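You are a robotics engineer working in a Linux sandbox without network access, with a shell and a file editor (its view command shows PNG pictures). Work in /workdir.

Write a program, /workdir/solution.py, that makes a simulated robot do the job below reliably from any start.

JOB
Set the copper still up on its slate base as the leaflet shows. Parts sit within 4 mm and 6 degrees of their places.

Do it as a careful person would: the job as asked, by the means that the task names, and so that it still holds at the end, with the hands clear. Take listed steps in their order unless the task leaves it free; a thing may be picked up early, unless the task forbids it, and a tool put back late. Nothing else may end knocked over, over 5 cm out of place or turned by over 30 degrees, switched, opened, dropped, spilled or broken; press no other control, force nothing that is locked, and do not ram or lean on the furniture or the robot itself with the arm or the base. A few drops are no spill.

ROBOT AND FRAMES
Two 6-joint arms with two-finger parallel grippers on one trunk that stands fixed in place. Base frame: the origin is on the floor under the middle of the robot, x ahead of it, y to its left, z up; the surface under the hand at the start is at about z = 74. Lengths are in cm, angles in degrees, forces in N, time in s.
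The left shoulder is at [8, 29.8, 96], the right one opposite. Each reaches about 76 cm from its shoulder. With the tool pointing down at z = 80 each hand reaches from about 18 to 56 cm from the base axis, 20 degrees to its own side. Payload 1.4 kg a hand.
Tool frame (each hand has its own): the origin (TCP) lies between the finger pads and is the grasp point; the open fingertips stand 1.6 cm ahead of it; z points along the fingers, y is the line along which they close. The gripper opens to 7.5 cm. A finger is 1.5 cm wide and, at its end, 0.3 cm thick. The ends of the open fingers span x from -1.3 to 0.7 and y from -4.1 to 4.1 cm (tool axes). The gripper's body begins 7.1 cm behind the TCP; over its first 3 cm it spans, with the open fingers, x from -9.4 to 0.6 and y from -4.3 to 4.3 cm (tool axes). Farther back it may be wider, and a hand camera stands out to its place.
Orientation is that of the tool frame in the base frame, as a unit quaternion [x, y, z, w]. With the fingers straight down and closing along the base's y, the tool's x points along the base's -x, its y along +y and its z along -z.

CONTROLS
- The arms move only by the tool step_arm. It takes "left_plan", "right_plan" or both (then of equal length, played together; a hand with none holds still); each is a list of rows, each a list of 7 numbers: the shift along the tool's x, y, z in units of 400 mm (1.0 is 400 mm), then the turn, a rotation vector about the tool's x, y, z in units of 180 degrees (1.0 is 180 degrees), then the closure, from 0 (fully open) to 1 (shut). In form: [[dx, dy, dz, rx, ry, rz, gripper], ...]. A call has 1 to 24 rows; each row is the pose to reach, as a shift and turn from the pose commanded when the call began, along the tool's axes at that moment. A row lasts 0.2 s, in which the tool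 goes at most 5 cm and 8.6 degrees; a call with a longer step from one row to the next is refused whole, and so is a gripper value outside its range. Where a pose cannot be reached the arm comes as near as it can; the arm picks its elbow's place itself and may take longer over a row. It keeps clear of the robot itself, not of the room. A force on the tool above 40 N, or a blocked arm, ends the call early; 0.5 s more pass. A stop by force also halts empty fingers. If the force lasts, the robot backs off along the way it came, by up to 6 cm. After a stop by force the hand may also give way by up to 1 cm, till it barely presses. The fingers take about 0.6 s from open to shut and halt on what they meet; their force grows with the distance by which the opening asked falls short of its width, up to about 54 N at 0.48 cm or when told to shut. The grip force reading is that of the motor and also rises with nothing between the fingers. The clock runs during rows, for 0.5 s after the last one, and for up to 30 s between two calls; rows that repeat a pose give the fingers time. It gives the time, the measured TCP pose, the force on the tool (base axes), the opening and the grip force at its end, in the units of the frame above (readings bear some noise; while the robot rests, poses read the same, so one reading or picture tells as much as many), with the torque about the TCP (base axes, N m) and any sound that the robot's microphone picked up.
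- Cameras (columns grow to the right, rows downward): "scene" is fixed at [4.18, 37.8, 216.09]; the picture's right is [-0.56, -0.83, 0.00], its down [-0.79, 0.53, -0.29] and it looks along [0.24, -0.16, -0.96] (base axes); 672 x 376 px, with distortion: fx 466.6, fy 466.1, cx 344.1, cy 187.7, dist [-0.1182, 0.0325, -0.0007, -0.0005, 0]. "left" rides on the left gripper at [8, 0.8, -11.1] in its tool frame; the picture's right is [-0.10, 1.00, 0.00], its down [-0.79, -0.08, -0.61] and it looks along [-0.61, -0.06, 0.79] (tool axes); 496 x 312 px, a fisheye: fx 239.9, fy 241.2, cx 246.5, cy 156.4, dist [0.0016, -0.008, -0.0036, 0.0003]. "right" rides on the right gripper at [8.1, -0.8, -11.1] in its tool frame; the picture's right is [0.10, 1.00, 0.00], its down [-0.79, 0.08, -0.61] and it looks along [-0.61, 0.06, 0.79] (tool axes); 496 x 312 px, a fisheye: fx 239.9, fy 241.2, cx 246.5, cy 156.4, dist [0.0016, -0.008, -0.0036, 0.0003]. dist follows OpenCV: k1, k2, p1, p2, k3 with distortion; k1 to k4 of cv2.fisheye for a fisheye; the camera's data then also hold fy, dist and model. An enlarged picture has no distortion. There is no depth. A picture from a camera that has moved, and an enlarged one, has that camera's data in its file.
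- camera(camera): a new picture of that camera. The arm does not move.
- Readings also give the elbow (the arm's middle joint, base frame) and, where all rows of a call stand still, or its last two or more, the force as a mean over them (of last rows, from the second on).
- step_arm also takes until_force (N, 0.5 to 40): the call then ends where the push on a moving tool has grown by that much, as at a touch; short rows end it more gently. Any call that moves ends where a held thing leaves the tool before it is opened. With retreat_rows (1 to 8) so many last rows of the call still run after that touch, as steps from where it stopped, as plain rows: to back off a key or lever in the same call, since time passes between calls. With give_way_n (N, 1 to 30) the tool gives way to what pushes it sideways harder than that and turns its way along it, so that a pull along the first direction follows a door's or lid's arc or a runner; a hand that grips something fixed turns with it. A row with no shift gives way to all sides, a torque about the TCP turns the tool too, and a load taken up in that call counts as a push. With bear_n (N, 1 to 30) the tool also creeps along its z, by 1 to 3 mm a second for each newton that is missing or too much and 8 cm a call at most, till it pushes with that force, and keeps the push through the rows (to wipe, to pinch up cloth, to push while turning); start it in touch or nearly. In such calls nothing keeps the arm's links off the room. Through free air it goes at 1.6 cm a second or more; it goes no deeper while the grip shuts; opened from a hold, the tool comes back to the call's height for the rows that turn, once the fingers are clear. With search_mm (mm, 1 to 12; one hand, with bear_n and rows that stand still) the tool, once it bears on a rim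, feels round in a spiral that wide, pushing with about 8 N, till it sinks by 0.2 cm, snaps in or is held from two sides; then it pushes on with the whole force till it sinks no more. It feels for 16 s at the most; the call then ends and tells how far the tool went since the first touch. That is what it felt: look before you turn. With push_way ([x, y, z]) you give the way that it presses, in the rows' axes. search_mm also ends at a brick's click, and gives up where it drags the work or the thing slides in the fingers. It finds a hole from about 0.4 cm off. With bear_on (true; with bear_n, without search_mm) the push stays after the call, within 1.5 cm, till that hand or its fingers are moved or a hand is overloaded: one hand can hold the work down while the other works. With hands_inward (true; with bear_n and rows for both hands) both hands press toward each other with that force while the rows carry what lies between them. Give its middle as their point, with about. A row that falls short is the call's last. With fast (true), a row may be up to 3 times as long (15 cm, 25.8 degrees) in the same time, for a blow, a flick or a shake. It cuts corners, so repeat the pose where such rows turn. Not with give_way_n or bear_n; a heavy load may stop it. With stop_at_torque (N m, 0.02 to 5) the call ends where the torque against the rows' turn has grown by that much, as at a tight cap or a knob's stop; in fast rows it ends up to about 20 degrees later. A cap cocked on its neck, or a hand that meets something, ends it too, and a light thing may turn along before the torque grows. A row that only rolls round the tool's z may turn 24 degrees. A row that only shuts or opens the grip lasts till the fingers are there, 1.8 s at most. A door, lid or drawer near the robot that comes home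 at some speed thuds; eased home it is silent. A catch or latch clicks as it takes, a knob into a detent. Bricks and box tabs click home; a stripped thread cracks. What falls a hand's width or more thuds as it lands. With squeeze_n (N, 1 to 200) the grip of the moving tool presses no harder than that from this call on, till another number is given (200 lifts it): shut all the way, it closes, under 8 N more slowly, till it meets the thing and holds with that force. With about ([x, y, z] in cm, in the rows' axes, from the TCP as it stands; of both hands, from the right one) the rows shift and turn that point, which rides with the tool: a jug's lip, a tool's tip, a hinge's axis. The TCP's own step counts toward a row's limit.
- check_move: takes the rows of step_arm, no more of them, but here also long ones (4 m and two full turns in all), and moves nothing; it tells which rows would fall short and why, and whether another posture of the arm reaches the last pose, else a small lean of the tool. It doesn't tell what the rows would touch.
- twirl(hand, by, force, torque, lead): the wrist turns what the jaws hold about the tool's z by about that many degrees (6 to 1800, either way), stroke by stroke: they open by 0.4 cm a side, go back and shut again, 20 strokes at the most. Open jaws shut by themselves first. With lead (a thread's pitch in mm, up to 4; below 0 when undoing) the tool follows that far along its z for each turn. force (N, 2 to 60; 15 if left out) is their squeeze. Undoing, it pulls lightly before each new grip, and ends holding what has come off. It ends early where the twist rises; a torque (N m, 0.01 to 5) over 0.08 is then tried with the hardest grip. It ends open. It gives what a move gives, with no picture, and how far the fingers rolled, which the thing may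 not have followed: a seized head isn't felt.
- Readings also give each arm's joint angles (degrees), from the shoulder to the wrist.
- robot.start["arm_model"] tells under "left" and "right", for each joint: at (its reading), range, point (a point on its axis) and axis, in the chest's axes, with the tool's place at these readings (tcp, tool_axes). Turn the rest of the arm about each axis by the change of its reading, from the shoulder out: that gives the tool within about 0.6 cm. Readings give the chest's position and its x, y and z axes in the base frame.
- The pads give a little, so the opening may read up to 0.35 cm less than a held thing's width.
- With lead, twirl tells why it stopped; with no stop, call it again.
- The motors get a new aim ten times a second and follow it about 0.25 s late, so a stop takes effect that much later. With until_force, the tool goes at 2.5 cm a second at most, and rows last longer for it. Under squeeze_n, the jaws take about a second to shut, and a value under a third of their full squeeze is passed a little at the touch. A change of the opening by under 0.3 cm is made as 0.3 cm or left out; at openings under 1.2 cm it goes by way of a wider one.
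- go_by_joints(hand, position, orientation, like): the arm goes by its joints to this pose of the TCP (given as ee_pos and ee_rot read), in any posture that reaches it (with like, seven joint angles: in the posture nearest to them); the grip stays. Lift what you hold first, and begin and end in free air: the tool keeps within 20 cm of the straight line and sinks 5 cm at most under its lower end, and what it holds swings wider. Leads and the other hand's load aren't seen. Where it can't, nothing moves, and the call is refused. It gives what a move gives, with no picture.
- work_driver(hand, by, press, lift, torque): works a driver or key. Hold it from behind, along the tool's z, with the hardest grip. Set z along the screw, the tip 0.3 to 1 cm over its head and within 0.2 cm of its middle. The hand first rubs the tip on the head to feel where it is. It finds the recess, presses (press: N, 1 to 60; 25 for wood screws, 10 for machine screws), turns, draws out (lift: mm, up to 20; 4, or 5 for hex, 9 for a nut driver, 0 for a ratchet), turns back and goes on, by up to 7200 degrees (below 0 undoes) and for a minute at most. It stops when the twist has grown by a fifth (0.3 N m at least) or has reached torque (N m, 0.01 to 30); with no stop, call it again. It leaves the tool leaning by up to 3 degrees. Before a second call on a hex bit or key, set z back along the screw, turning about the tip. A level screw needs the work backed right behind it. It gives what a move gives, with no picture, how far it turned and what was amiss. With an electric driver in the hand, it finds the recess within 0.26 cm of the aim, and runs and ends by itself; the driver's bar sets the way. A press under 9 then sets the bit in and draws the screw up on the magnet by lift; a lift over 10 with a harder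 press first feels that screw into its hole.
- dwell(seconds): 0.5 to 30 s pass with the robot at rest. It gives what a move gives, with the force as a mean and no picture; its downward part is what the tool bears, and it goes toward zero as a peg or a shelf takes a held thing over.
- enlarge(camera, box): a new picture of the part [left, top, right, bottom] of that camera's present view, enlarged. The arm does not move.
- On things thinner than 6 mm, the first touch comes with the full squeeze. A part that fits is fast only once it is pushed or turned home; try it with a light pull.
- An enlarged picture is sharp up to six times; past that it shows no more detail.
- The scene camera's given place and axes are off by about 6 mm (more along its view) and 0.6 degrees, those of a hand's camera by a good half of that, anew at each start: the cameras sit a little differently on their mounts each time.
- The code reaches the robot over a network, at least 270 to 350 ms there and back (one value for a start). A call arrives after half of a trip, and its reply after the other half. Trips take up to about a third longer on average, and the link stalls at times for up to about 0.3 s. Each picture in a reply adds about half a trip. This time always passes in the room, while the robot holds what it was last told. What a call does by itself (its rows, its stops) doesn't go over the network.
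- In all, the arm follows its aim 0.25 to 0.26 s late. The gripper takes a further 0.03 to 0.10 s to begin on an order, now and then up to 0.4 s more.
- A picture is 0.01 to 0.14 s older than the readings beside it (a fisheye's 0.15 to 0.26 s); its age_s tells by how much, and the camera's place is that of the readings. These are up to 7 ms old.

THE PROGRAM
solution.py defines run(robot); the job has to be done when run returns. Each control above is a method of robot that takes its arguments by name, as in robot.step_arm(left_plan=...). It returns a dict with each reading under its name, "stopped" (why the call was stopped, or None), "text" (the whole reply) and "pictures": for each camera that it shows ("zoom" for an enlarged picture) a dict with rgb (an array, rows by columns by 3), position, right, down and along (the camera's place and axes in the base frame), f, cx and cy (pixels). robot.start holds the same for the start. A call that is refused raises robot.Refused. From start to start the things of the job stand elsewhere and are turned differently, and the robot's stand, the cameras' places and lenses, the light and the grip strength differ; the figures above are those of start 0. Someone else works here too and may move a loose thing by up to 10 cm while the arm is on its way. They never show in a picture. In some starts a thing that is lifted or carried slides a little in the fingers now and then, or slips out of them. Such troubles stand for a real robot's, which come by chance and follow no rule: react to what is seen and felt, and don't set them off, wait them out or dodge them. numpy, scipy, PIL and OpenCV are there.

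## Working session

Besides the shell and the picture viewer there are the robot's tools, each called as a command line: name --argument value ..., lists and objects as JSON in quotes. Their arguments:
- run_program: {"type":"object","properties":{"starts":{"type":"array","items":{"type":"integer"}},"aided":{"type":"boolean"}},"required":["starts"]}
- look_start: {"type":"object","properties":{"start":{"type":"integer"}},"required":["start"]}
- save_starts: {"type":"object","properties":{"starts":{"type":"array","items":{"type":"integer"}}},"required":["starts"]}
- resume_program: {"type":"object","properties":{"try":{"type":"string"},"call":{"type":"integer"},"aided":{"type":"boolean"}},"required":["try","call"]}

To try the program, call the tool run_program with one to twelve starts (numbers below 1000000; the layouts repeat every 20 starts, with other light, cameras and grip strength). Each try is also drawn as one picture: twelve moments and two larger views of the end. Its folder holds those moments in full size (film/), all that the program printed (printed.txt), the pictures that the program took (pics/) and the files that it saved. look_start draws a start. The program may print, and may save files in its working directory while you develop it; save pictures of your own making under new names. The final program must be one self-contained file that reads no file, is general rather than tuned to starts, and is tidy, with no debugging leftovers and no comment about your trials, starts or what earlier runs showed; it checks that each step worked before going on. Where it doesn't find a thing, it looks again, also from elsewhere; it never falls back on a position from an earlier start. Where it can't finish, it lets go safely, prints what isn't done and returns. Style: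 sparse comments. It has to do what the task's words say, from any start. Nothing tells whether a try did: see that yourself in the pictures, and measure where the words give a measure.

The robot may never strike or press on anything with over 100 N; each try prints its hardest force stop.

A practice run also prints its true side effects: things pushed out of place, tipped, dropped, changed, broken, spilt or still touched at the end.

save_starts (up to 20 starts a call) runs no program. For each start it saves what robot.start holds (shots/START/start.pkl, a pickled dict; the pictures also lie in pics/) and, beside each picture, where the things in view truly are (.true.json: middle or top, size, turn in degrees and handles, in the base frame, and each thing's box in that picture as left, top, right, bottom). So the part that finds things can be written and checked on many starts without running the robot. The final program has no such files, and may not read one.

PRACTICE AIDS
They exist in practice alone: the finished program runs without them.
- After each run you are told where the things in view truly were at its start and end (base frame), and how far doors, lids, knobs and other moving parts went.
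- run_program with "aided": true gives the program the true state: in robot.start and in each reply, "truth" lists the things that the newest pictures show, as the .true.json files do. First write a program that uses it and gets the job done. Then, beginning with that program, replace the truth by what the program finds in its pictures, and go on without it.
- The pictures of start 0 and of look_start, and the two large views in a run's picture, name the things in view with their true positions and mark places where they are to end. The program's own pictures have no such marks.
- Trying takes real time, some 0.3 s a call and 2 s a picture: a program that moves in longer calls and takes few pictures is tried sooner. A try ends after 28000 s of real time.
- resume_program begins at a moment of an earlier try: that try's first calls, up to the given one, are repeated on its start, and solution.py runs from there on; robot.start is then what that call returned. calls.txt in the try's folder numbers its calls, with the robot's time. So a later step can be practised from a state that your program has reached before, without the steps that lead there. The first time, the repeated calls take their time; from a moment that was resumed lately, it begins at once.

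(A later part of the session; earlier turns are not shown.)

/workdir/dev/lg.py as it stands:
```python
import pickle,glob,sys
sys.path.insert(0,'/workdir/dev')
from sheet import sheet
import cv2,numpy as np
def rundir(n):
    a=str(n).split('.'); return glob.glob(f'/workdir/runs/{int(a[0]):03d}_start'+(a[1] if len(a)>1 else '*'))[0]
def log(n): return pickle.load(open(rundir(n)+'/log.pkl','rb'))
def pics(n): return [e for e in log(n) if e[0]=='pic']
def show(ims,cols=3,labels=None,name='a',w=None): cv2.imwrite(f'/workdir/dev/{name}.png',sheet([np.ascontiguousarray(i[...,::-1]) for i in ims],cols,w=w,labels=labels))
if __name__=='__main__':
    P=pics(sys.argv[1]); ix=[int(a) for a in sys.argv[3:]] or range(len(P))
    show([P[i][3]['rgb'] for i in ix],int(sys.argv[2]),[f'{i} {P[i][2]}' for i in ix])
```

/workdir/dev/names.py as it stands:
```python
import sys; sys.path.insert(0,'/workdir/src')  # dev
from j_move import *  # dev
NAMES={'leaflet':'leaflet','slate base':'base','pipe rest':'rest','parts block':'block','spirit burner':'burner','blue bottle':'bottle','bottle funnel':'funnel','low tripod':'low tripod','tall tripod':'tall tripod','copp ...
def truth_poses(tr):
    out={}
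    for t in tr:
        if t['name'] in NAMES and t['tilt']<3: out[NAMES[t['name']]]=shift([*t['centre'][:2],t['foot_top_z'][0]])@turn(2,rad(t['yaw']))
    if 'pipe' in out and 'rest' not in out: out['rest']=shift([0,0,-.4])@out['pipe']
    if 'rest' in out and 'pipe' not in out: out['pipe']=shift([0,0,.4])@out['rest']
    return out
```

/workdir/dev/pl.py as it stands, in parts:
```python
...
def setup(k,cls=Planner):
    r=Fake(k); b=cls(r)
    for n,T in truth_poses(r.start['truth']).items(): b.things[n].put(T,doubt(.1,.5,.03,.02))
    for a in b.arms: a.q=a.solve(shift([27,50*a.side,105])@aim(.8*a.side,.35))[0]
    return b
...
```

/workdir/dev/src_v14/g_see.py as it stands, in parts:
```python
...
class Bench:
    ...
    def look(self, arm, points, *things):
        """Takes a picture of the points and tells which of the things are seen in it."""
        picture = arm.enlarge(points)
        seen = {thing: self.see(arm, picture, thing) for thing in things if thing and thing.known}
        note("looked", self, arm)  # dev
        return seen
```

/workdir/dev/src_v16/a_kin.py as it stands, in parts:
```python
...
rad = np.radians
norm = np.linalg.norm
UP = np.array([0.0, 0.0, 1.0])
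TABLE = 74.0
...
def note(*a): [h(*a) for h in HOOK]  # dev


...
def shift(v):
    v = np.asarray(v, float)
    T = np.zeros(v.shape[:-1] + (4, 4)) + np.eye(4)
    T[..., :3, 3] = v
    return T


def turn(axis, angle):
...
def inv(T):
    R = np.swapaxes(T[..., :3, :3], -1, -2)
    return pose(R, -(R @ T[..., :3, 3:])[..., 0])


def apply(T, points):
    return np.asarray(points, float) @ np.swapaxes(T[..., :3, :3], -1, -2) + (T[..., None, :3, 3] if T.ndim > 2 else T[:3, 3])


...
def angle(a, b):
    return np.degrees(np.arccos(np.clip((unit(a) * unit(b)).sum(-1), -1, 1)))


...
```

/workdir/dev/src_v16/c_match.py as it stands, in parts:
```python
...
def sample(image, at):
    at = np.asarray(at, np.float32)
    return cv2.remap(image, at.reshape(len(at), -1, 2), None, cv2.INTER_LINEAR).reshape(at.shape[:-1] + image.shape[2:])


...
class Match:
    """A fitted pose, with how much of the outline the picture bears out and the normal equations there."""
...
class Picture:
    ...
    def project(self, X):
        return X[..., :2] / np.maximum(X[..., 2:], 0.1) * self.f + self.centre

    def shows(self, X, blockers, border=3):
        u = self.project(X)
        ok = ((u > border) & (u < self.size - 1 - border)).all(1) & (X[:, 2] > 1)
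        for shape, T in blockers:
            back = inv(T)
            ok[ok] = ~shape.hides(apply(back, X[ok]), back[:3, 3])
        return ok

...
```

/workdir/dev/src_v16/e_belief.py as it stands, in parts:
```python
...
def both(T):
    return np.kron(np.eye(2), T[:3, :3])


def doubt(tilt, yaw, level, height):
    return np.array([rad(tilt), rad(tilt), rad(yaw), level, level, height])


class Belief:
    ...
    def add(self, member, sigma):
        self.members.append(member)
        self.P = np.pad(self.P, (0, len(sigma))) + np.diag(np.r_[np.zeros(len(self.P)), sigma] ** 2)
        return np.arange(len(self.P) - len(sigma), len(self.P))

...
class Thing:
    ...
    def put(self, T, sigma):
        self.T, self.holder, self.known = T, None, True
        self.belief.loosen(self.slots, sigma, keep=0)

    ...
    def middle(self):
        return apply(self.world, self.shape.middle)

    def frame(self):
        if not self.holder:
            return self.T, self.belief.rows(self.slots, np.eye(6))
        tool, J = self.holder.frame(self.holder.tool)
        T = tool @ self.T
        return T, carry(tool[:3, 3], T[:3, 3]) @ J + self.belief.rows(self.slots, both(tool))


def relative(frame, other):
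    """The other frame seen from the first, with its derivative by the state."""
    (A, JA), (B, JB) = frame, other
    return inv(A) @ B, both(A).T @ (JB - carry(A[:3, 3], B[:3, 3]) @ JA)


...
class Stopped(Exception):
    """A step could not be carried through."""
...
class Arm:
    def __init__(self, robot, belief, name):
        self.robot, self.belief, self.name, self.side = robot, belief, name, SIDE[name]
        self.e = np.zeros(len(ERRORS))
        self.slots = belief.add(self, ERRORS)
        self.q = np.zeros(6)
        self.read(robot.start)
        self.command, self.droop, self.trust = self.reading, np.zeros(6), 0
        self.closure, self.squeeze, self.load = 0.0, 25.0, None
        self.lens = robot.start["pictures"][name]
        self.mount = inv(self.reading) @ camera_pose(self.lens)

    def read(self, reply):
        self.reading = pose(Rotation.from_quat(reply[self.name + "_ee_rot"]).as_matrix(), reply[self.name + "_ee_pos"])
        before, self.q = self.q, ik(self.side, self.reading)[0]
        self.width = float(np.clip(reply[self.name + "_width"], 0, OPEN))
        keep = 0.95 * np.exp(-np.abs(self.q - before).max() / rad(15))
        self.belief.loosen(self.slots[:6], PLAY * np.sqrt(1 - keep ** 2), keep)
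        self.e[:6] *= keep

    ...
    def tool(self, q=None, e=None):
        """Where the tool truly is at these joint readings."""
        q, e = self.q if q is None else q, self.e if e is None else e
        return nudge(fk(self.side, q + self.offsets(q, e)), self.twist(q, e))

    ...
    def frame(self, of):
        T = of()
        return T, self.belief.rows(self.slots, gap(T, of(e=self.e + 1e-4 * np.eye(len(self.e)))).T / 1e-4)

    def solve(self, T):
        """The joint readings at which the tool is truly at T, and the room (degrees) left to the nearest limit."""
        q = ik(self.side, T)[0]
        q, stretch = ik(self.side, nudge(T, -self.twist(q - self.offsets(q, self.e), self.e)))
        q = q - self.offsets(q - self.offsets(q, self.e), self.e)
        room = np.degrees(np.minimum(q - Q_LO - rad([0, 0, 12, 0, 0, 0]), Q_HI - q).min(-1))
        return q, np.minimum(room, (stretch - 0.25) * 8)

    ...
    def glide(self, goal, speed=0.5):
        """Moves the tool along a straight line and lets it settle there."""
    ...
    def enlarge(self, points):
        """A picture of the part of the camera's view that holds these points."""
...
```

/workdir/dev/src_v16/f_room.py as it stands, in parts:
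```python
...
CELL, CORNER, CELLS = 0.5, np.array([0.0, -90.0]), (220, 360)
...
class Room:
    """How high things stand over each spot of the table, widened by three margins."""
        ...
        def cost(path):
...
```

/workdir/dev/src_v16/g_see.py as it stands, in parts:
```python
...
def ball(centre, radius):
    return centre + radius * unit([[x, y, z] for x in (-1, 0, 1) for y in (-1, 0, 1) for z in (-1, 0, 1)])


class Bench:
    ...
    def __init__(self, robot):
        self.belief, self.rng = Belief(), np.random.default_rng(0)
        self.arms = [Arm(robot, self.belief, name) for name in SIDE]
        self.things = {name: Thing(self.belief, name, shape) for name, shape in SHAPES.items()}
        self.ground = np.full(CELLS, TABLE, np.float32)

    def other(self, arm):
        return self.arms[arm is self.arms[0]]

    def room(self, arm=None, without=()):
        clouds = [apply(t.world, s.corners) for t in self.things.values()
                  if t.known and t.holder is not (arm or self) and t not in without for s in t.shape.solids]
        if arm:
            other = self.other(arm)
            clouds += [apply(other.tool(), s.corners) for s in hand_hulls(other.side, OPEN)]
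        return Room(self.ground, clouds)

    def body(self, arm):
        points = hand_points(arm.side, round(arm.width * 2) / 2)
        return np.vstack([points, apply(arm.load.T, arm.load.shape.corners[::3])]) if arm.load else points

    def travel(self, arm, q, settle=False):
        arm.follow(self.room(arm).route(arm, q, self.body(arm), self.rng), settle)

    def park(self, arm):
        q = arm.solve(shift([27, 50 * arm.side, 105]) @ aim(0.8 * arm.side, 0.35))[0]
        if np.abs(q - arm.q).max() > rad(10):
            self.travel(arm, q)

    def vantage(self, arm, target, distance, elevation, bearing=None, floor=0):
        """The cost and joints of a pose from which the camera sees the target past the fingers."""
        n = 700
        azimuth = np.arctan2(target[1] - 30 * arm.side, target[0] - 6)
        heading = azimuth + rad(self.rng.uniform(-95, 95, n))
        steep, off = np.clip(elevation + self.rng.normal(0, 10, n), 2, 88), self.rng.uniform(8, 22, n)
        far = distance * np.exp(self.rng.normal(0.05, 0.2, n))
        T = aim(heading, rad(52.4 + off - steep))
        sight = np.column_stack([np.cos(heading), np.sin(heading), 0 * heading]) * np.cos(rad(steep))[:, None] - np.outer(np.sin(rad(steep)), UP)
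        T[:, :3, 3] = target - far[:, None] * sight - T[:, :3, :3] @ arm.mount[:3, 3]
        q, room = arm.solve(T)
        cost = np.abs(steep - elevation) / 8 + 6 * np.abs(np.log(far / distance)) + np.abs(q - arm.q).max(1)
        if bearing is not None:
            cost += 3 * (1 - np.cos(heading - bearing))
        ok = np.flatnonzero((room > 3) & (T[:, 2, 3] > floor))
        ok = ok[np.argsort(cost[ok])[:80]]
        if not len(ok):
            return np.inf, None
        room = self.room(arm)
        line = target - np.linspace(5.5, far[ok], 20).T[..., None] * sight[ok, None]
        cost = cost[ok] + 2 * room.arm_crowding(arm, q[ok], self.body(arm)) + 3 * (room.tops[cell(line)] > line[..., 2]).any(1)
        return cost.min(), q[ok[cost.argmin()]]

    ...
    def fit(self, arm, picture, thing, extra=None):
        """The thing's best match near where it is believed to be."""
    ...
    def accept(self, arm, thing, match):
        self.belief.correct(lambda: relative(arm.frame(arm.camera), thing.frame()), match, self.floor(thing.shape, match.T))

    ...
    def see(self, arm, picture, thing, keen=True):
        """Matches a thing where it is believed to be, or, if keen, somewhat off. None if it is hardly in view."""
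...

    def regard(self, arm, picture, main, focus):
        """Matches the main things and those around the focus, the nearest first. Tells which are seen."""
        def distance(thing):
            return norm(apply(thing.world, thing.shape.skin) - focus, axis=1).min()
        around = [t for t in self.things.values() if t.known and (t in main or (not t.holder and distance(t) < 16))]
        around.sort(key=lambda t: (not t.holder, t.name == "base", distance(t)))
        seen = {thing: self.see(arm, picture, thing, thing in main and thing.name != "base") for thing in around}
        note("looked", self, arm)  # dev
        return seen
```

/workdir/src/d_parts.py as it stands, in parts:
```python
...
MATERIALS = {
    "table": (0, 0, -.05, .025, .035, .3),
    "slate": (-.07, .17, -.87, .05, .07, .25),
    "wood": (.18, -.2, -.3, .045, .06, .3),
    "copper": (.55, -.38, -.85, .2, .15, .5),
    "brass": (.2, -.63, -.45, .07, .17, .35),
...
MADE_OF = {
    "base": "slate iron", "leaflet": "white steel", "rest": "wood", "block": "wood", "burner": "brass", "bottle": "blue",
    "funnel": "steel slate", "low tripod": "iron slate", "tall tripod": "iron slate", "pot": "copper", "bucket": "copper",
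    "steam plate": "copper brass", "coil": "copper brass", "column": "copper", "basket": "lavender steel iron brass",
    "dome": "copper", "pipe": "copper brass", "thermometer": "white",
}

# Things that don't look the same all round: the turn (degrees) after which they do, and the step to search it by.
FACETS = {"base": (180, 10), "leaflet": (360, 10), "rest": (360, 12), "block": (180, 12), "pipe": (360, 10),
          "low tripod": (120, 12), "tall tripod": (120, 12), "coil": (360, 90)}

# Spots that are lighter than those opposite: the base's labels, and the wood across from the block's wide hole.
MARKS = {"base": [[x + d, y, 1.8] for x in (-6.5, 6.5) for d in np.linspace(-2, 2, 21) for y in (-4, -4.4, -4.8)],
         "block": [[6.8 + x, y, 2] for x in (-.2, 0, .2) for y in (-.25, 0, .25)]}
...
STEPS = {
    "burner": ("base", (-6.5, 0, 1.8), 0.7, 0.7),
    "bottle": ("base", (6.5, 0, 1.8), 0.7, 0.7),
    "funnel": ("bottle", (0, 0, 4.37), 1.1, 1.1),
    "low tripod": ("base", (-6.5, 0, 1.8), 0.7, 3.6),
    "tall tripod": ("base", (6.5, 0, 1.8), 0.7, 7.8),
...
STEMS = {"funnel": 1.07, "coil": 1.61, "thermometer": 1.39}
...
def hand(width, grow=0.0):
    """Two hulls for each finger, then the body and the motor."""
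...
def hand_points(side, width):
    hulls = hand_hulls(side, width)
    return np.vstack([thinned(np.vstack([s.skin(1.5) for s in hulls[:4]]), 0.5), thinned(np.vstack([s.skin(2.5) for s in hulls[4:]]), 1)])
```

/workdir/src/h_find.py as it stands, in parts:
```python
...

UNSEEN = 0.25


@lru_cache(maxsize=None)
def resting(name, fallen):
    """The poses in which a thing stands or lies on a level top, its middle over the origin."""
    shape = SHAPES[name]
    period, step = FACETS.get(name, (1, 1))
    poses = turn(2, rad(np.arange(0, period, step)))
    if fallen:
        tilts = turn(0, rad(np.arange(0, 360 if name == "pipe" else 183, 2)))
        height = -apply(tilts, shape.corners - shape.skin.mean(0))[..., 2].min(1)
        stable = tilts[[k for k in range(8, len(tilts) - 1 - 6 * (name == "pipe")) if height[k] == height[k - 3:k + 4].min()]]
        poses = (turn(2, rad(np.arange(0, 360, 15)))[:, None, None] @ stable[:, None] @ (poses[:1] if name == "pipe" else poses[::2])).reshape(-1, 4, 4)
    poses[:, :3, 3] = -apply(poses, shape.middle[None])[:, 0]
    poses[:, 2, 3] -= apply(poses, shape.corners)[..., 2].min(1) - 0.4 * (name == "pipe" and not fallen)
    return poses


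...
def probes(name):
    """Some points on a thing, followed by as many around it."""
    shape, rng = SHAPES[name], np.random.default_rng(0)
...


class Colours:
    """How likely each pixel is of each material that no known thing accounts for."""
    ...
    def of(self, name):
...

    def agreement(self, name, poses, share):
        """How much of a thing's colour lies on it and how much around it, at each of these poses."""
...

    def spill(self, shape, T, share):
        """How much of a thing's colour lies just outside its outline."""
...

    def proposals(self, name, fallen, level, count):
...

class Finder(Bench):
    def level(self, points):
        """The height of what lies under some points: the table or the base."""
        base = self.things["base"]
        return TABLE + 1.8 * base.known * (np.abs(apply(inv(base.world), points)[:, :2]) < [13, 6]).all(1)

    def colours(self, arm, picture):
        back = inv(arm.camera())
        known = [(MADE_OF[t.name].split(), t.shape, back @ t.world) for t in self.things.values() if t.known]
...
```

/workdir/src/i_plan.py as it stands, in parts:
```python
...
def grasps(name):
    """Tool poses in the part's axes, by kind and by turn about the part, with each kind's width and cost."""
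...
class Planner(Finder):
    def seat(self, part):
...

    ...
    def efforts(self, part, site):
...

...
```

```bash
cd /workdir/src; python3 - <<'E'
s=open('d_parts.py').read()
a=s.index("# Things that don't look"); b=s.index("# Spots that")
s=s[:a]+'''# The turns (degrees) to try for things that don't look the same all round.
YAWS = {"base": range(0, 180, 10), "leaflet": range(-125, -54, 7), "rest": range(0, 360, 12), "block": range(0, 180, 12),
        "pipe": range(0, 360, 10), "low tripod": range(0, 120, 12), "tall tripod": range(0, 120, 12), "coil": range(0, 360, 60)}

'''+s[b:]
open('d_parts.py','w').write(s)

s=open('h_find.py').read()
s=s.replace('''    period, step = FACETS.get(name, (1, 1))
    poses = turn(2, rad(np.arange(0, period, step)))
''','''    poses = turn(2, rad(YAWS.get(name, [0])))
''')
s=s.replace('''        stable = tilts[[k for k in range(8, len(tilts) - 1 - 6 * (name == "pipe")) if height[k] == height[k - 3:k + 4].min()]]
        poses = (turn(2, rad(np.arange(0, 360, 15)))[:, None, None] @ stable[:, None] @ (poses[:1] if name == "pipe" else poses[::2])).reshape(-1, 4, 4)
''','''        stable = tilts[[k for k in range(8, len(tilts) - 8) if height[k] == height[k - 4:k + 5].min()]]
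        rolls = poses[:1] if name == "pipe" else poses[::2]
        poses = (turn(2, rad(np.arange(0, 360, 15)))[:, None, None] @ stable[:, None] @ rolls).reshape(-1, 4, 4)
''').replace('360 if name == "pipe" else 183','360 if name == "pipe" else 198')
s=s.replace('UNSEEN = 0.25\n','''UNSEEN = 0.25
AREA = np.array([[x, y, TABLE + 2] for x in range(24, 80, 4) for y in range(-56, 64, 4)], float)
''')
a=s.index("class Finder(")
s=s[:a]+'''class Sighting:
    def __init__(self, thing, guess, fallen, match, merit, shown, middle):
        self.thing, self.guess, self.fallen, self.match = thing, guess, fallen, match
        self.merit, self.shown, self.middle = merit, shown, middle
        self.freedom = freedom(thing, fallen)

    def overlaps(self, other):
        apart = norm((self.middle - other.middle)[:2])
        sizes = self.thing.shape.radius, other.thing.shape.radius
        return apart < 1.2 * min(sizes) and max(sizes) < 1.6 * min(sizes) + 2 and {self.thing.name, other.thing.name} != {"pipe", "rest"}


def freedom(thing, fallen):
    return doubt(8, 10, 0.7, 0.3) if fallen else doubt(0.3, 12, 0.5 + 0.06 * thing.shape.radius, 0.05)


class Finder(Bench):
    def level(self, points):
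        """The height of what lies under some points: the table or the base."""
        base = self.things["base"]
        return TABLE + 1.8 * base.known * (np.abs(apply(inv(base.world), points)[:, :2]) < [13, 6]).all(1)

    def colours(self, arm, picture):
        back = inv(arm.camera())
        known = [(MADE_OF[t.name].split(), t.shape, back @ t.world) for t in self.things.values() if t.known]
        hands = [(MATERIALS, hand(round(a.width, 1), 0.1), back @ a.tool()) for a in self.arms]
        return Colours(picture, arm.camera(), known + hands)

    def shown(self, arm, picture, thing, T):
        return picture.shows(apply(T, probes(thing.name)[:70]), self.blockers(arm, thing)).mean()

    def sightings(self, arm, picture, colours, thing, fallen):
        name, blockers, share = thing.name, self.blockers(arm, thing), colours.of(thing.name)
        camera = arm.frame(arm.camera)
        R = both(inv(camera[0]))
        for guess in colours.proposals(name, fallen, self.level, 16 if fallen else 7 if name in YAWS else 3):
            T, J = relative(camera, (guess, 0 * camera[1]))
            if self.shown(arm, picture, thing, T) < (0.4 if name == "leaflet" else 0.65):
                continue
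            cov = J @ self.belief.P @ J.T + R @ np.diag(freedom(thing, fallen) ** 2) @ R.T
            match = picture.fit(thing.shape, T, cov, blockers, 1)
            if match.score < 0.3:
                continue
            if name in MARKS:
                spots = [apply(match.T @ turn(2, a), MARKS[name]) for a in (0, np.pi)]
                clear = picture.shows(spots[0], blockers) & picture.shows(spots[1], blockers)
                if clear.mean() < 0.45:
                    continue
                half = turn(2, np.pi * np.argmax([sample(picture.rgb, picture.project(X[clear])).mean() for X in spots]))
                guess, match = guess @ half, Match(match.T @ half)
            match = max(match, picture.fit(thing.shape, match.T, 0.2 * cov, blockers, 1), key=lambda m: m.score)
            T = camera[0] @ match.T
            merit = match.score + 0.4 * colours.agreement(name, T[None], share)[0, 0] - colours.spill(thing.shape, match.T, share)
            if match.score > 0.4 and merit > 0.45:
                yield Sighting(thing, guess, fallen, match, merit, self.shown(arm, picture, thing, match.T), apply(T, thing.shape.middle))

    def identify(self, arm, picture, things, close):
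        """Takes note of those things that the picture clearly shows at a new place, and of spots that need a closer look."""
        colours = self.colours(arm, picture)
        found = [s for thing in things for fallen in (False, True)[:1 + (thing.name in self.unsteady and not thing.known)]
                 for s in self.sightings(arm, picture, colours, thing, fallen)]
        found.sort(key=lambda s: -s.merit)
        while found:
            best, thing = found[0], found[0].thing
            rival = max([s.merit for s in found if s.thing is not thing and s.overlaps(best)], default=0)
            found = [s for s in found if s.thing is not thing and not s.overlaps(best)]
            note("sighted", thing.name, best.fallen, best.merit, rival, best.shown, close, best.middle)  # dev
            if thing.name in STEPS:
                clear = best.merit > 0.74 and best.merit > rival + 0.12 and best.shown > 0.9 and not best.fallen and not thing.known
                sure = clear or (close and best.merit > (0.7 if thing.known else 0.56) and best.shown > 0.8)
            else:
                sure = best.merit > (0.55 if thing.name == "leaflet" else 0.7)
            if sure:
                if thing.known:
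                    self.hints.append(thing.middle)
                thing.put(best.guess, best.freedom * [1, 1, 5, 8, 8, 1] * (1 + 9 * (thing.name == "leaflet")))
                self.accept(arm, thing, best.match)
            elif not close and best.merit > 0.55 and not thing.known:
                self.hints.append(best.middle)

    def loose(self, thing):
        return thing.name in STEPS and thing.name not in self.seated and not thing.holder

    def scan(self, arm, target, distance, elevation, radius):
        """Looks at a spot and takes note of what is there. Tells which points of the table it has seen."""
        self.park(self.other(arm))
        self.travel(arm, self.vantage(arm, target, distance, elevation))
        picture, base = arm.enlarge(ball(target, radius)), self.things["base"]
        if not base.known:
            self.identify(arm, picture, [base], False)
            arm.aligned = base.known
        elif not arm.aligned:
            arm.aligned = self.see(arm, picture, base)
        if not arm.aligned:
            return 0
        for thing, seen in self.regard(arm, picture, [], target, radius + 5).items():
            if seen is False and self.loose(thing) and self.shown(arm, picture, thing, inv(arm.camera()) @ thing.world) > 0.9:
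                thing.known = False
        self.identify(arm, picture, [t for t in self.things.values() if self.loose(t) or not t.known], distance < 30)
        note("looked", self, arm)  # dev
        around = apply(inv(arm.camera()), (AREA[:, None] + [[3, 3, 0], [3, -3, 0], [-3, 3, 0], [-3, -3, 0], [0, 0, 5]]).reshape(-1, 3))
        return picture.shows(around, self.blockers(arm)[-2:]).reshape(len(AREA), -1).all(1)

    def explore(self, wanted, near=None):
        """Looks over the table, first near a given point, till the wanted things are found."""
        base, leaflet = self.things["base"], self.things["leaflet"]
        interest = np.ones(len(AREA)) if near is None else 0.01 + np.exp(-(norm(AREA - near, axis=1) / 11) ** 2)
        covers = norm(AREA[:, None] - AREA, axis=2) < 14
        arm, looks = self.arms[0], 0
        while looks < 60 and any(not t.known and (t.name in STEPS or t is base or looks < 25) for t in wanted):
            looks += 1
            if looks == 16:
                self.unsteady |= {t.name for t in wanted if not t.known} & set(STEPS)
            self.hints = [p for p in self.hints if not any(
                t.known and norm((t.middle - p)[:2]) < 3 for t in self.things.values() if t.name in STEPS)]
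            worth = (covers @ interest) * np.where(AREA[:, 1] * arm.side > -12, 1, 0.3)
            view = AREA[worth.argmax()], 44, 55, 20
            mine = [k for k, p in enumerate(self.hints) if p[1] * arm.side > -12]
            if self.hints and leaflet.known | (looks > 8) and (mine or near is not None or looks > 10):
                view = self.hints.pop((mine + [0])[0]), 24, 38, 10
            if view[0][1] * arm.side < -12 or (arm.load and not self.other(arm).load):
                arm = self.other(arm)
            if not base.known or not arm.aligned:
                view = base.middle if base.known else np.array([56, 3, TABLE]) + (looks > 1) * self.rng.normal(0, [8, 14, 0]), 50, 55, 25
            elif not leaflet.known and looks % 6 == 2:
                view = np.array([78, 26 * arm.side, TABLE + 10]) + self.rng.normal(0, [0, 5, 0]), 55, 28, 34
            try:
                interest *= 1 - 0.9 * self.scan(arm, *view)
            except Stopped:
                self.withdraw(arm)
            interest[norm(AREA - view[0], axis=1) < 6] *= 0.5
        self.hints = []
'''
open('h_find.py','w').write(s)

s=open('g_see.py').read()
s=s.replace('''        self.ground = np.full(CELLS, TABLE, np.float32)
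''','''        self.seated, self.unsteady, self.hints = set(), set(STEMS), []
''')
s=s.replace('''        return Room(self.ground, clouds)''','''        return Room(TABLE + (0 if all(self.things[name].known for name in STEPS) else 10.5), clouds)''')
s=s.replace('''    def vantage(self, arm, target, distance, elevation, bearing=None, floor=0):
        """The cost and joints of a pose from which the camera sees the target past the fingers."""''','''    def withdraw(self, arm):
        """Raises the hand clear of the parts on the table, as far as it will go."""
        for way in (UP, UP - 0.5 * arm.tool()[:3, 2], UP - arm.tool()[:3, 2]):
            lowest = apply(arm.tool(), self.body(arm))[:, 2].min()
            try:
                return arm.glide(shift(way * max(TABLE + 13.5 - lowest, 2)) @ arm.tool(), 1.5)
            except Stopped:
                continue

    def vantage(self, arm, target, distance, elevation):
        """The joints for a pose from which the camera sees the target past the fingers."""''')
s=s.replace('''        if bearing is not None:
            cost += 3 * (1 - np.cos(heading - bearing))
        ok = np.flatnonzero((room > 3) & (T[:, 2, 3] > floor))
        ok = ok[np.argsort(cost[ok])[:80]]
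        if not len(ok):
            return np.inf, None
''','''        for point, before in self.looked:
            cost += 1.5 * (norm(point - target) < 8) * (norm(T[:, :3, 3] - before, axis=1) < 0.45 * distance)
        ok = np.flatnonzero(room > 3)
        ok = ok[np.argsort(cost[ok])[:80]]
        if not len(ok):
            raise Stopped("no place to look from")
''')
s=s.replace('''        return cost.min(), q[ok[cost.argmin()]]''','''        best = ok[cost.argmin()]
        self.looked = self.looked[-5:] + [(target, T[best, :3, 3])]
        return q[best]''')
s=s.replace("self.seated, self.unsteady, self.hints = set(), set(STEMS), []","self.seated, self.unsteady, self.hints, self.looked = set(), set(STEMS), [], []")
s=s.replace("def regard(self, arm, picture, main, focus):","def regard(self, arm, picture, main, focus, within=16):")
s=s.replace('''if t.known and (t in main or (not t.holder and distance(t) < 16))]''','''if t.known and t.name != "leaflet" and (t in main or distance(t) < within)]''')
open('g_see.py','w').write(s)
s=open('e_belief.py').read()
s=s.replace("self.closure, self.squeeze, self.load = 0.0, 25.0, None","self.closure, self.squeeze, self.load, self.aligned = 0.0, 25.0, None, False")
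open('e_belief.py','w').write(s)
E
cd ../dev; cat > pl2.py <<'E'
from pl import *
for k in [4,5,6,8,13,14,15,19]:
  for d in (0,2,4.5,7,10):
    b=setup(k); base=b.things['base']; base.T=shift([-d,0,0])@base.T; out=[]
    b.things['leaflet'].known=False
    for n in STEPS: b.things[n].put(shift([5,0,0]),np.zeros(6))
    for n in STEPS:
        p=b.things[n]; s=b.seat(p); B=b.efforts(p,s).min(2)+grasps(n)[2]; i,j=np.unravel_index(B.argmin(),B.shape)
        out.append(f"{'LR'[i]}{angle(grasps(n)[0][j,0][:3,2],-UP):.0f}:{B.min():.0f}" if np.isfinite(B.min()) else '--'); p.put(s.world,np.zeros(6))
    print(k,d,' '.join(f'{o:6}' for o in out))
    if '--' not in out and max(float(o.split(':')[1]) for o in out)<3.5: break
E
python3 pl2.py; python3 -c "
from names import *
for n in STEPS: print(n,sorted(set(angle(resting(n,True)[:,:3,2],UP).round())),len(resting(n,True)))"
```

```text
4 0 L35:2  L40:1  L45:0  L35:1  L50:2  L35:0  L50:1  L35:0  L55:2  L35:0  L35:0  L35:0  L57:0  L35:0 
5 0 L40:3  L45:1  L45:1  L40:1  L50:2  L45:0  L55:1  L45:1  L60:2  L50:1  L50:1  L55:1  R79:1  L60:1 
6 0 R60:3  R35:1  R35:0  R60:2  R40:1  R60:1  R40:0  R70:2  R50:1  R80:2  R65:2  R70:1  R73:1  R75:2 
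8 0 L50:3  R75:8  R80:4  L50:2  R80:6  L55:1  R80:4  L55:1  --     L55:1  L60:1  L60:1  R74:1  L65:1 
8 2 L45:3  R70:4  R75:2  L45:1  R80:4  L50:1  R80:2  L50:1  R80:5  L55:1  L55:1  L60:1  R70:1  L65:1 
8 4.5 L40:3  R65:2  R70:1  L40:1  R70:4  L45:0  R75:2  L45:1  R80:4  L50:1  L50:1  L55:1  R67:1  L60:1 
8 7 L35:2  R60:2  R60:1  L35:1  R65:3  L40:0  R65:1  L40:1  R75:3  L45:0  L45:1  L50:1  R63:1  L55:1 
13 0 R35:2  L55:1  L55:1  R35:1  L60:3  R35:0  L65:1  R35:0  L70:3  R35:0  R40:1  R45:0  R57:0  R50:1 
14 0 R40:3  L45:1  L45:1  R45:1  L55:2  R45:0  L55:1  R45:1  L60:2  R50:1  R55:1  R55:1  L76:1  R60:1 
15 0 L40:3  R65:2  R70:1  L40:1  R70:4  L45:0  R75:2  L45:1  R80:4  L50:1  L55:1  L55:1  R70:1  L60:1 
15 2 L35:2  R60:2  R60:1  L40:1  R65:3  L40:0  R70:1  L40:1  R75:3  L45:0  L50:1  L50:1  R67:1  L55:1 
19 0 L35:2  R45:1  R45:0  L35:1  R50:2  L35:0  R50:1  L35:0  R60:2  L40:0  L40:1  L45:0  L59:1  L50:1 
burner [np.float64(90.0), np.float64(132.0)] 48
bottle [np.float64(90.0), np.float64(180.0)] 48
funnel [np.float64(60.0), np.float64(180.0)] 48
low tripod [np.float64(90.0), np.float64(180.0)] 240
tall tripod [np.float64(90.0), np.float64(180.0)] 240
pot [np.float64(112.0), np.float64(180.0)] 48
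bucket [np.float64(90.0), np.float64(180.0)] 48
steam plate [np.float64(128.0), np.float64(180.0)] 48
coil [np.float64(90.0), np.float64(180.0)] 144
column [np.float64(90.0), np.float64(180.0)] 48
basket [np.float64(90.0), np.float64(128.0), np.float64(180.0)] 72
dome [np.float64(122.0), np.float64(180.0)] 48
pipe [np.float64(90.0), np.float64(180.0)] 72
thermometer [np.float64(46.0), np.float64(90.0), np.float64(180.0)] 72
```

```bash
cd /workdir/dev; cat > pl3.py <<'E'
from pl import *
from plot import *
def strain(b,T):
    out={}; at={'base':T}
    for n,(sup,p,*_) in STEPS.items():
        at[n]=at[sup]@shift(np.add(p,[6.5,0,-3.3]) if n=='pipe' else p); G,w,c=grasps(n)
        low=apply(G[:,0],hand_points(1,7.5))[...,2].min(1)+(3.3 if n=='thermometer' else 0); ok=low>.4
        room=np.max([a.solve((at[n]@G[ok]).reshape(-1,4,4))[1] for a in b.arms],0).reshape(ok.sum(),-1).max(1)
        out[n]=(room.max(),angle(G[ok,0,:3,2],-UP).max())
    return out
for k in [4,5,6,8,13,14,15,19,1,16]:
  for d in (0,2,4.5,7,10):
    b=setup(k); base=b.things['base']; t0=time.time(); S=strain(b,shift([-d,0,0])@base.T)
    if k==4: print(' '.join(f'{n[:4]}{v[1]:.0f}' for n,v in S.items()),time.time()-t0)
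    print(k,d,' '.join(f'{v[0]:4.0f}' for v in S.values()))
    if min(v[0] for v in S.values())>8: break
ims=[]
for k in [5,6,8,13,14,15]:
    b=setup(k); im=np.full((400,500,3),255,'u1'); f=lambda P:np.column_stack([250-P[:,1]*5,(90-P[:,0])*5]).astype('i4')
    for n,t in b.things.items():
        if t.known: cv2.polylines(im,[cv2.convexHull(f(apply(t.T,t.shape.corners)))],True,(0,0,0)); cv2.putText(im,n[:4],tuple(map(int,f(t.middle[None])[0]-[14,0])),0,.4,(255,0,0))
    cv2.circle(im,tuple(map(int,f(apply(b.things['base'].T,[[6.5,0,0]]))[0])),10,(0,0,255)); ims.append(im)
from lg import show; show(ims,3,[5,6,8,13,14,15])
E
rm -f a.png; python3 pl3.py; cat e4.py e5.py | cut -c1-200; grep -c . ../runs/011_start6/printed.txt; cat ../runs/011_start6/printed.txt | cut -c1-160 | head -30
```

```text
burn55 bott65 funn60 low 65 tall80 pot70 buck70 stea55 coil80 colu65 bask60 dome65 pipe85 ther70 0.2790801525115967
4 0   74   64   64   74   65   73   66   74   67   71   73   73   73   73
5 0   62   62   58   66   63   67   65   58   64   68   60   62   54   62
6 0   22   72   72   43   71   48   73   14   73   37   19   25   72   26
8 0   45  -12  -24   57   11   61  -12   40    9   52   43   45   50   46
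8 2   53    3  -12   61   26   63    8   48   24   59   50   53   57   53
8 4.5   61   21   10   66   43   66   26   57   41   67   59   61   64   61
13 0   72   46   39   74   55   73   49   74   57   74   73   74   74   74
14 0   59   61   57   65   62   66   64   55   63   65   57   59   62   59
15 0   60   22   10   66   43   66   27   56   42   66   58   60   64   60
19 0   71   62   62   72   64   74   66   74   67   73   74   73   67   73
1 0   71   68   68   73   71   74   71   74   72   73   73   72   68   73
16 0   70   70   69   71   70   74   70   73   73   74   74   74   68   74
def run(robot):
    x=X(robot); T={t['name']:t for t in robot.start['truth']}
    b=T['slate base']; u=np.array([np.cos(np.radians(b['yaw'])),np.sin(np.radians(b['yaw'])),0])
    C=b['centre']+7.0*u; h='right'; R=tool_rot(np.radians(15),np.radians(30))
    def rep(s): print(s,x.r[h+'_ee_pos'],x.r[h+'_contact_force'],x.r[h+'_width'],x.r[h+'_joint angles'])
    x.joint(h,[C[0]-2,C[1],90],R)
    x.line(h,[C[0]-.3,C[1],81],R,grip=1,hold=4); rep('above')
    x.line(h,[C[0]-.3,C[1],75],R,step=.5,until_force=8); rep('down');x.zoom(h,[200,110,300,210],'in')
    p=x.cmd[h][0]
    for k in range(1,9):
        x.line(h,p+[-2*k,-.5*k,-min(k*.5,2)],R,step=.5); rep('drag')
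        if x.meas(h)[0][0]<C[0]-8.5: break
    x.zoom(h,[140,40,360,260],'dragged')
    x.line(h,x.meas(h)[0],R);x.line(h,x.cmd[h][0]+[0,0,12],R)
    x.save()
def run(robot):
    x=X(robot); rng=np.random.default_rng(0); D=np.radians
    if abs(robot.start['left_ee_pos'][0]-33.18)<0.01 and abs(robot.start['left_ee_pos'][1]-27.57)<0.01:
        x.joint('right',[36,-22,108],tool_rot(D(70),D(68)))
        for hd,tl,g in ((0,0,0),(0,0,.6),(-90,0,0),(-90,0,.6),(-90,45,0),(60,0,0)):
            x.joint('left',[40,18,96],tool_rot(D(hd),D(tl))); x.rows('left',[x.cmd['left']]*4,grip=g)
            p,R=x.meas('left'); x.look('right',p+R@[-2,0,-7],17,(hd,tl,g)); x.look('right',p+R@[-2,0,-3],8,(hd,tl,g))
            if hd==0: x.zoom('left',[100,60,400,312],('own',g))
        x.save(); return
    d=D([0.3,1.1,1.0,.7,.6,.6]); out=[]
    def qm(h): return ik(h,*x.meas(h))[0]
    def send(h,Q): x.rows(h,[fk(h,q) for q in Q])
    for h,p,R in (('left',[52,15,95],tool_rot(D(-10),D(35))),('right',[40,-12,92],tool_rot(D(50),D(10)))):
        p=np.array(p,float); x.joint(h,p,R)
        for amp,n,per in ((0,2,2),(.7,6,2),(1.0,6,2),(1.4,6,2),(2,8,2),(1.0,8,4),(1.3,12,4)):
            for i in range(10):
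                g=p+rng.uniform(-.6,.6,3); q=ik(h,g,R)[0]
                w=np.array([(1 if (k//(per//2))%2 else -1)*min(1,(n-k)/(n*.7)) for k in range(n)]+[0])
                send(h,q+np.outer(w*amp,d*[1,1,-1,1,1,1]))
                out.append((h,(amp,n,per),x.meas(h)[0]-g,np.degrees(qm(h)-q)))
    pickle.dump(out,open('out.pkl','wb')); x.save()
9
above [60.02, -10.46, 82.15] [0.9, 0.5, 1.1] 0.0 [20.2, 57.1, 0.0, 58.9, 32.9, 92.4, 4.7]
STOPPED stopped in row 11 (right hand): the force on the tool changed by as much as was asked; the commanded pose now lies on the row's line, as far along as th
down [60.01, -10.37, 78.1] [0.1, 0.0, -0.2] 0.0 [20.3, 60.5, 0.0, 61.8, 26.8, 92.4, 4.7]
drag [59.03, -10.67, 78.1] [6.6, 1.6, 0.3] 0.0 [20.4, 56.4, 0.0, 70.3, 20.7, 92.5, 4.8]
drag [57.59, -11.07, 78.08] [7.2, 3.1, 0.6] 0.0 [20.5, 52.1, 0.0, 79.5, 14.4, 92.5, 4.8]
drag [56.22, -11.52, 78.07] [5.5, 1.2, 1.3] 0.0 [20.6, 48.5, 0.0, 87.2, 9.0, 92.6, 4.9]
drag [55.66, -11.85, 78.36] [6.5, 0.4, 1.6] 0.0 [20.8, 45.3, 0.0, 94.1, 1.8, 93.6, 5.1]
drag [53.42, -13.51, 77.97] [4.1, -0.2, 2.6] 0.0 [20.7, 41.9, 0.0, 101.1, -0.3, 96.2, 5.2]
drag [51.18, -13.53, 77.98] [5.8, 0.9, 2.2] 0.0 [21.3, 38.5, 0.0, 107.3, -2.7, 95.0, 5.6]
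```

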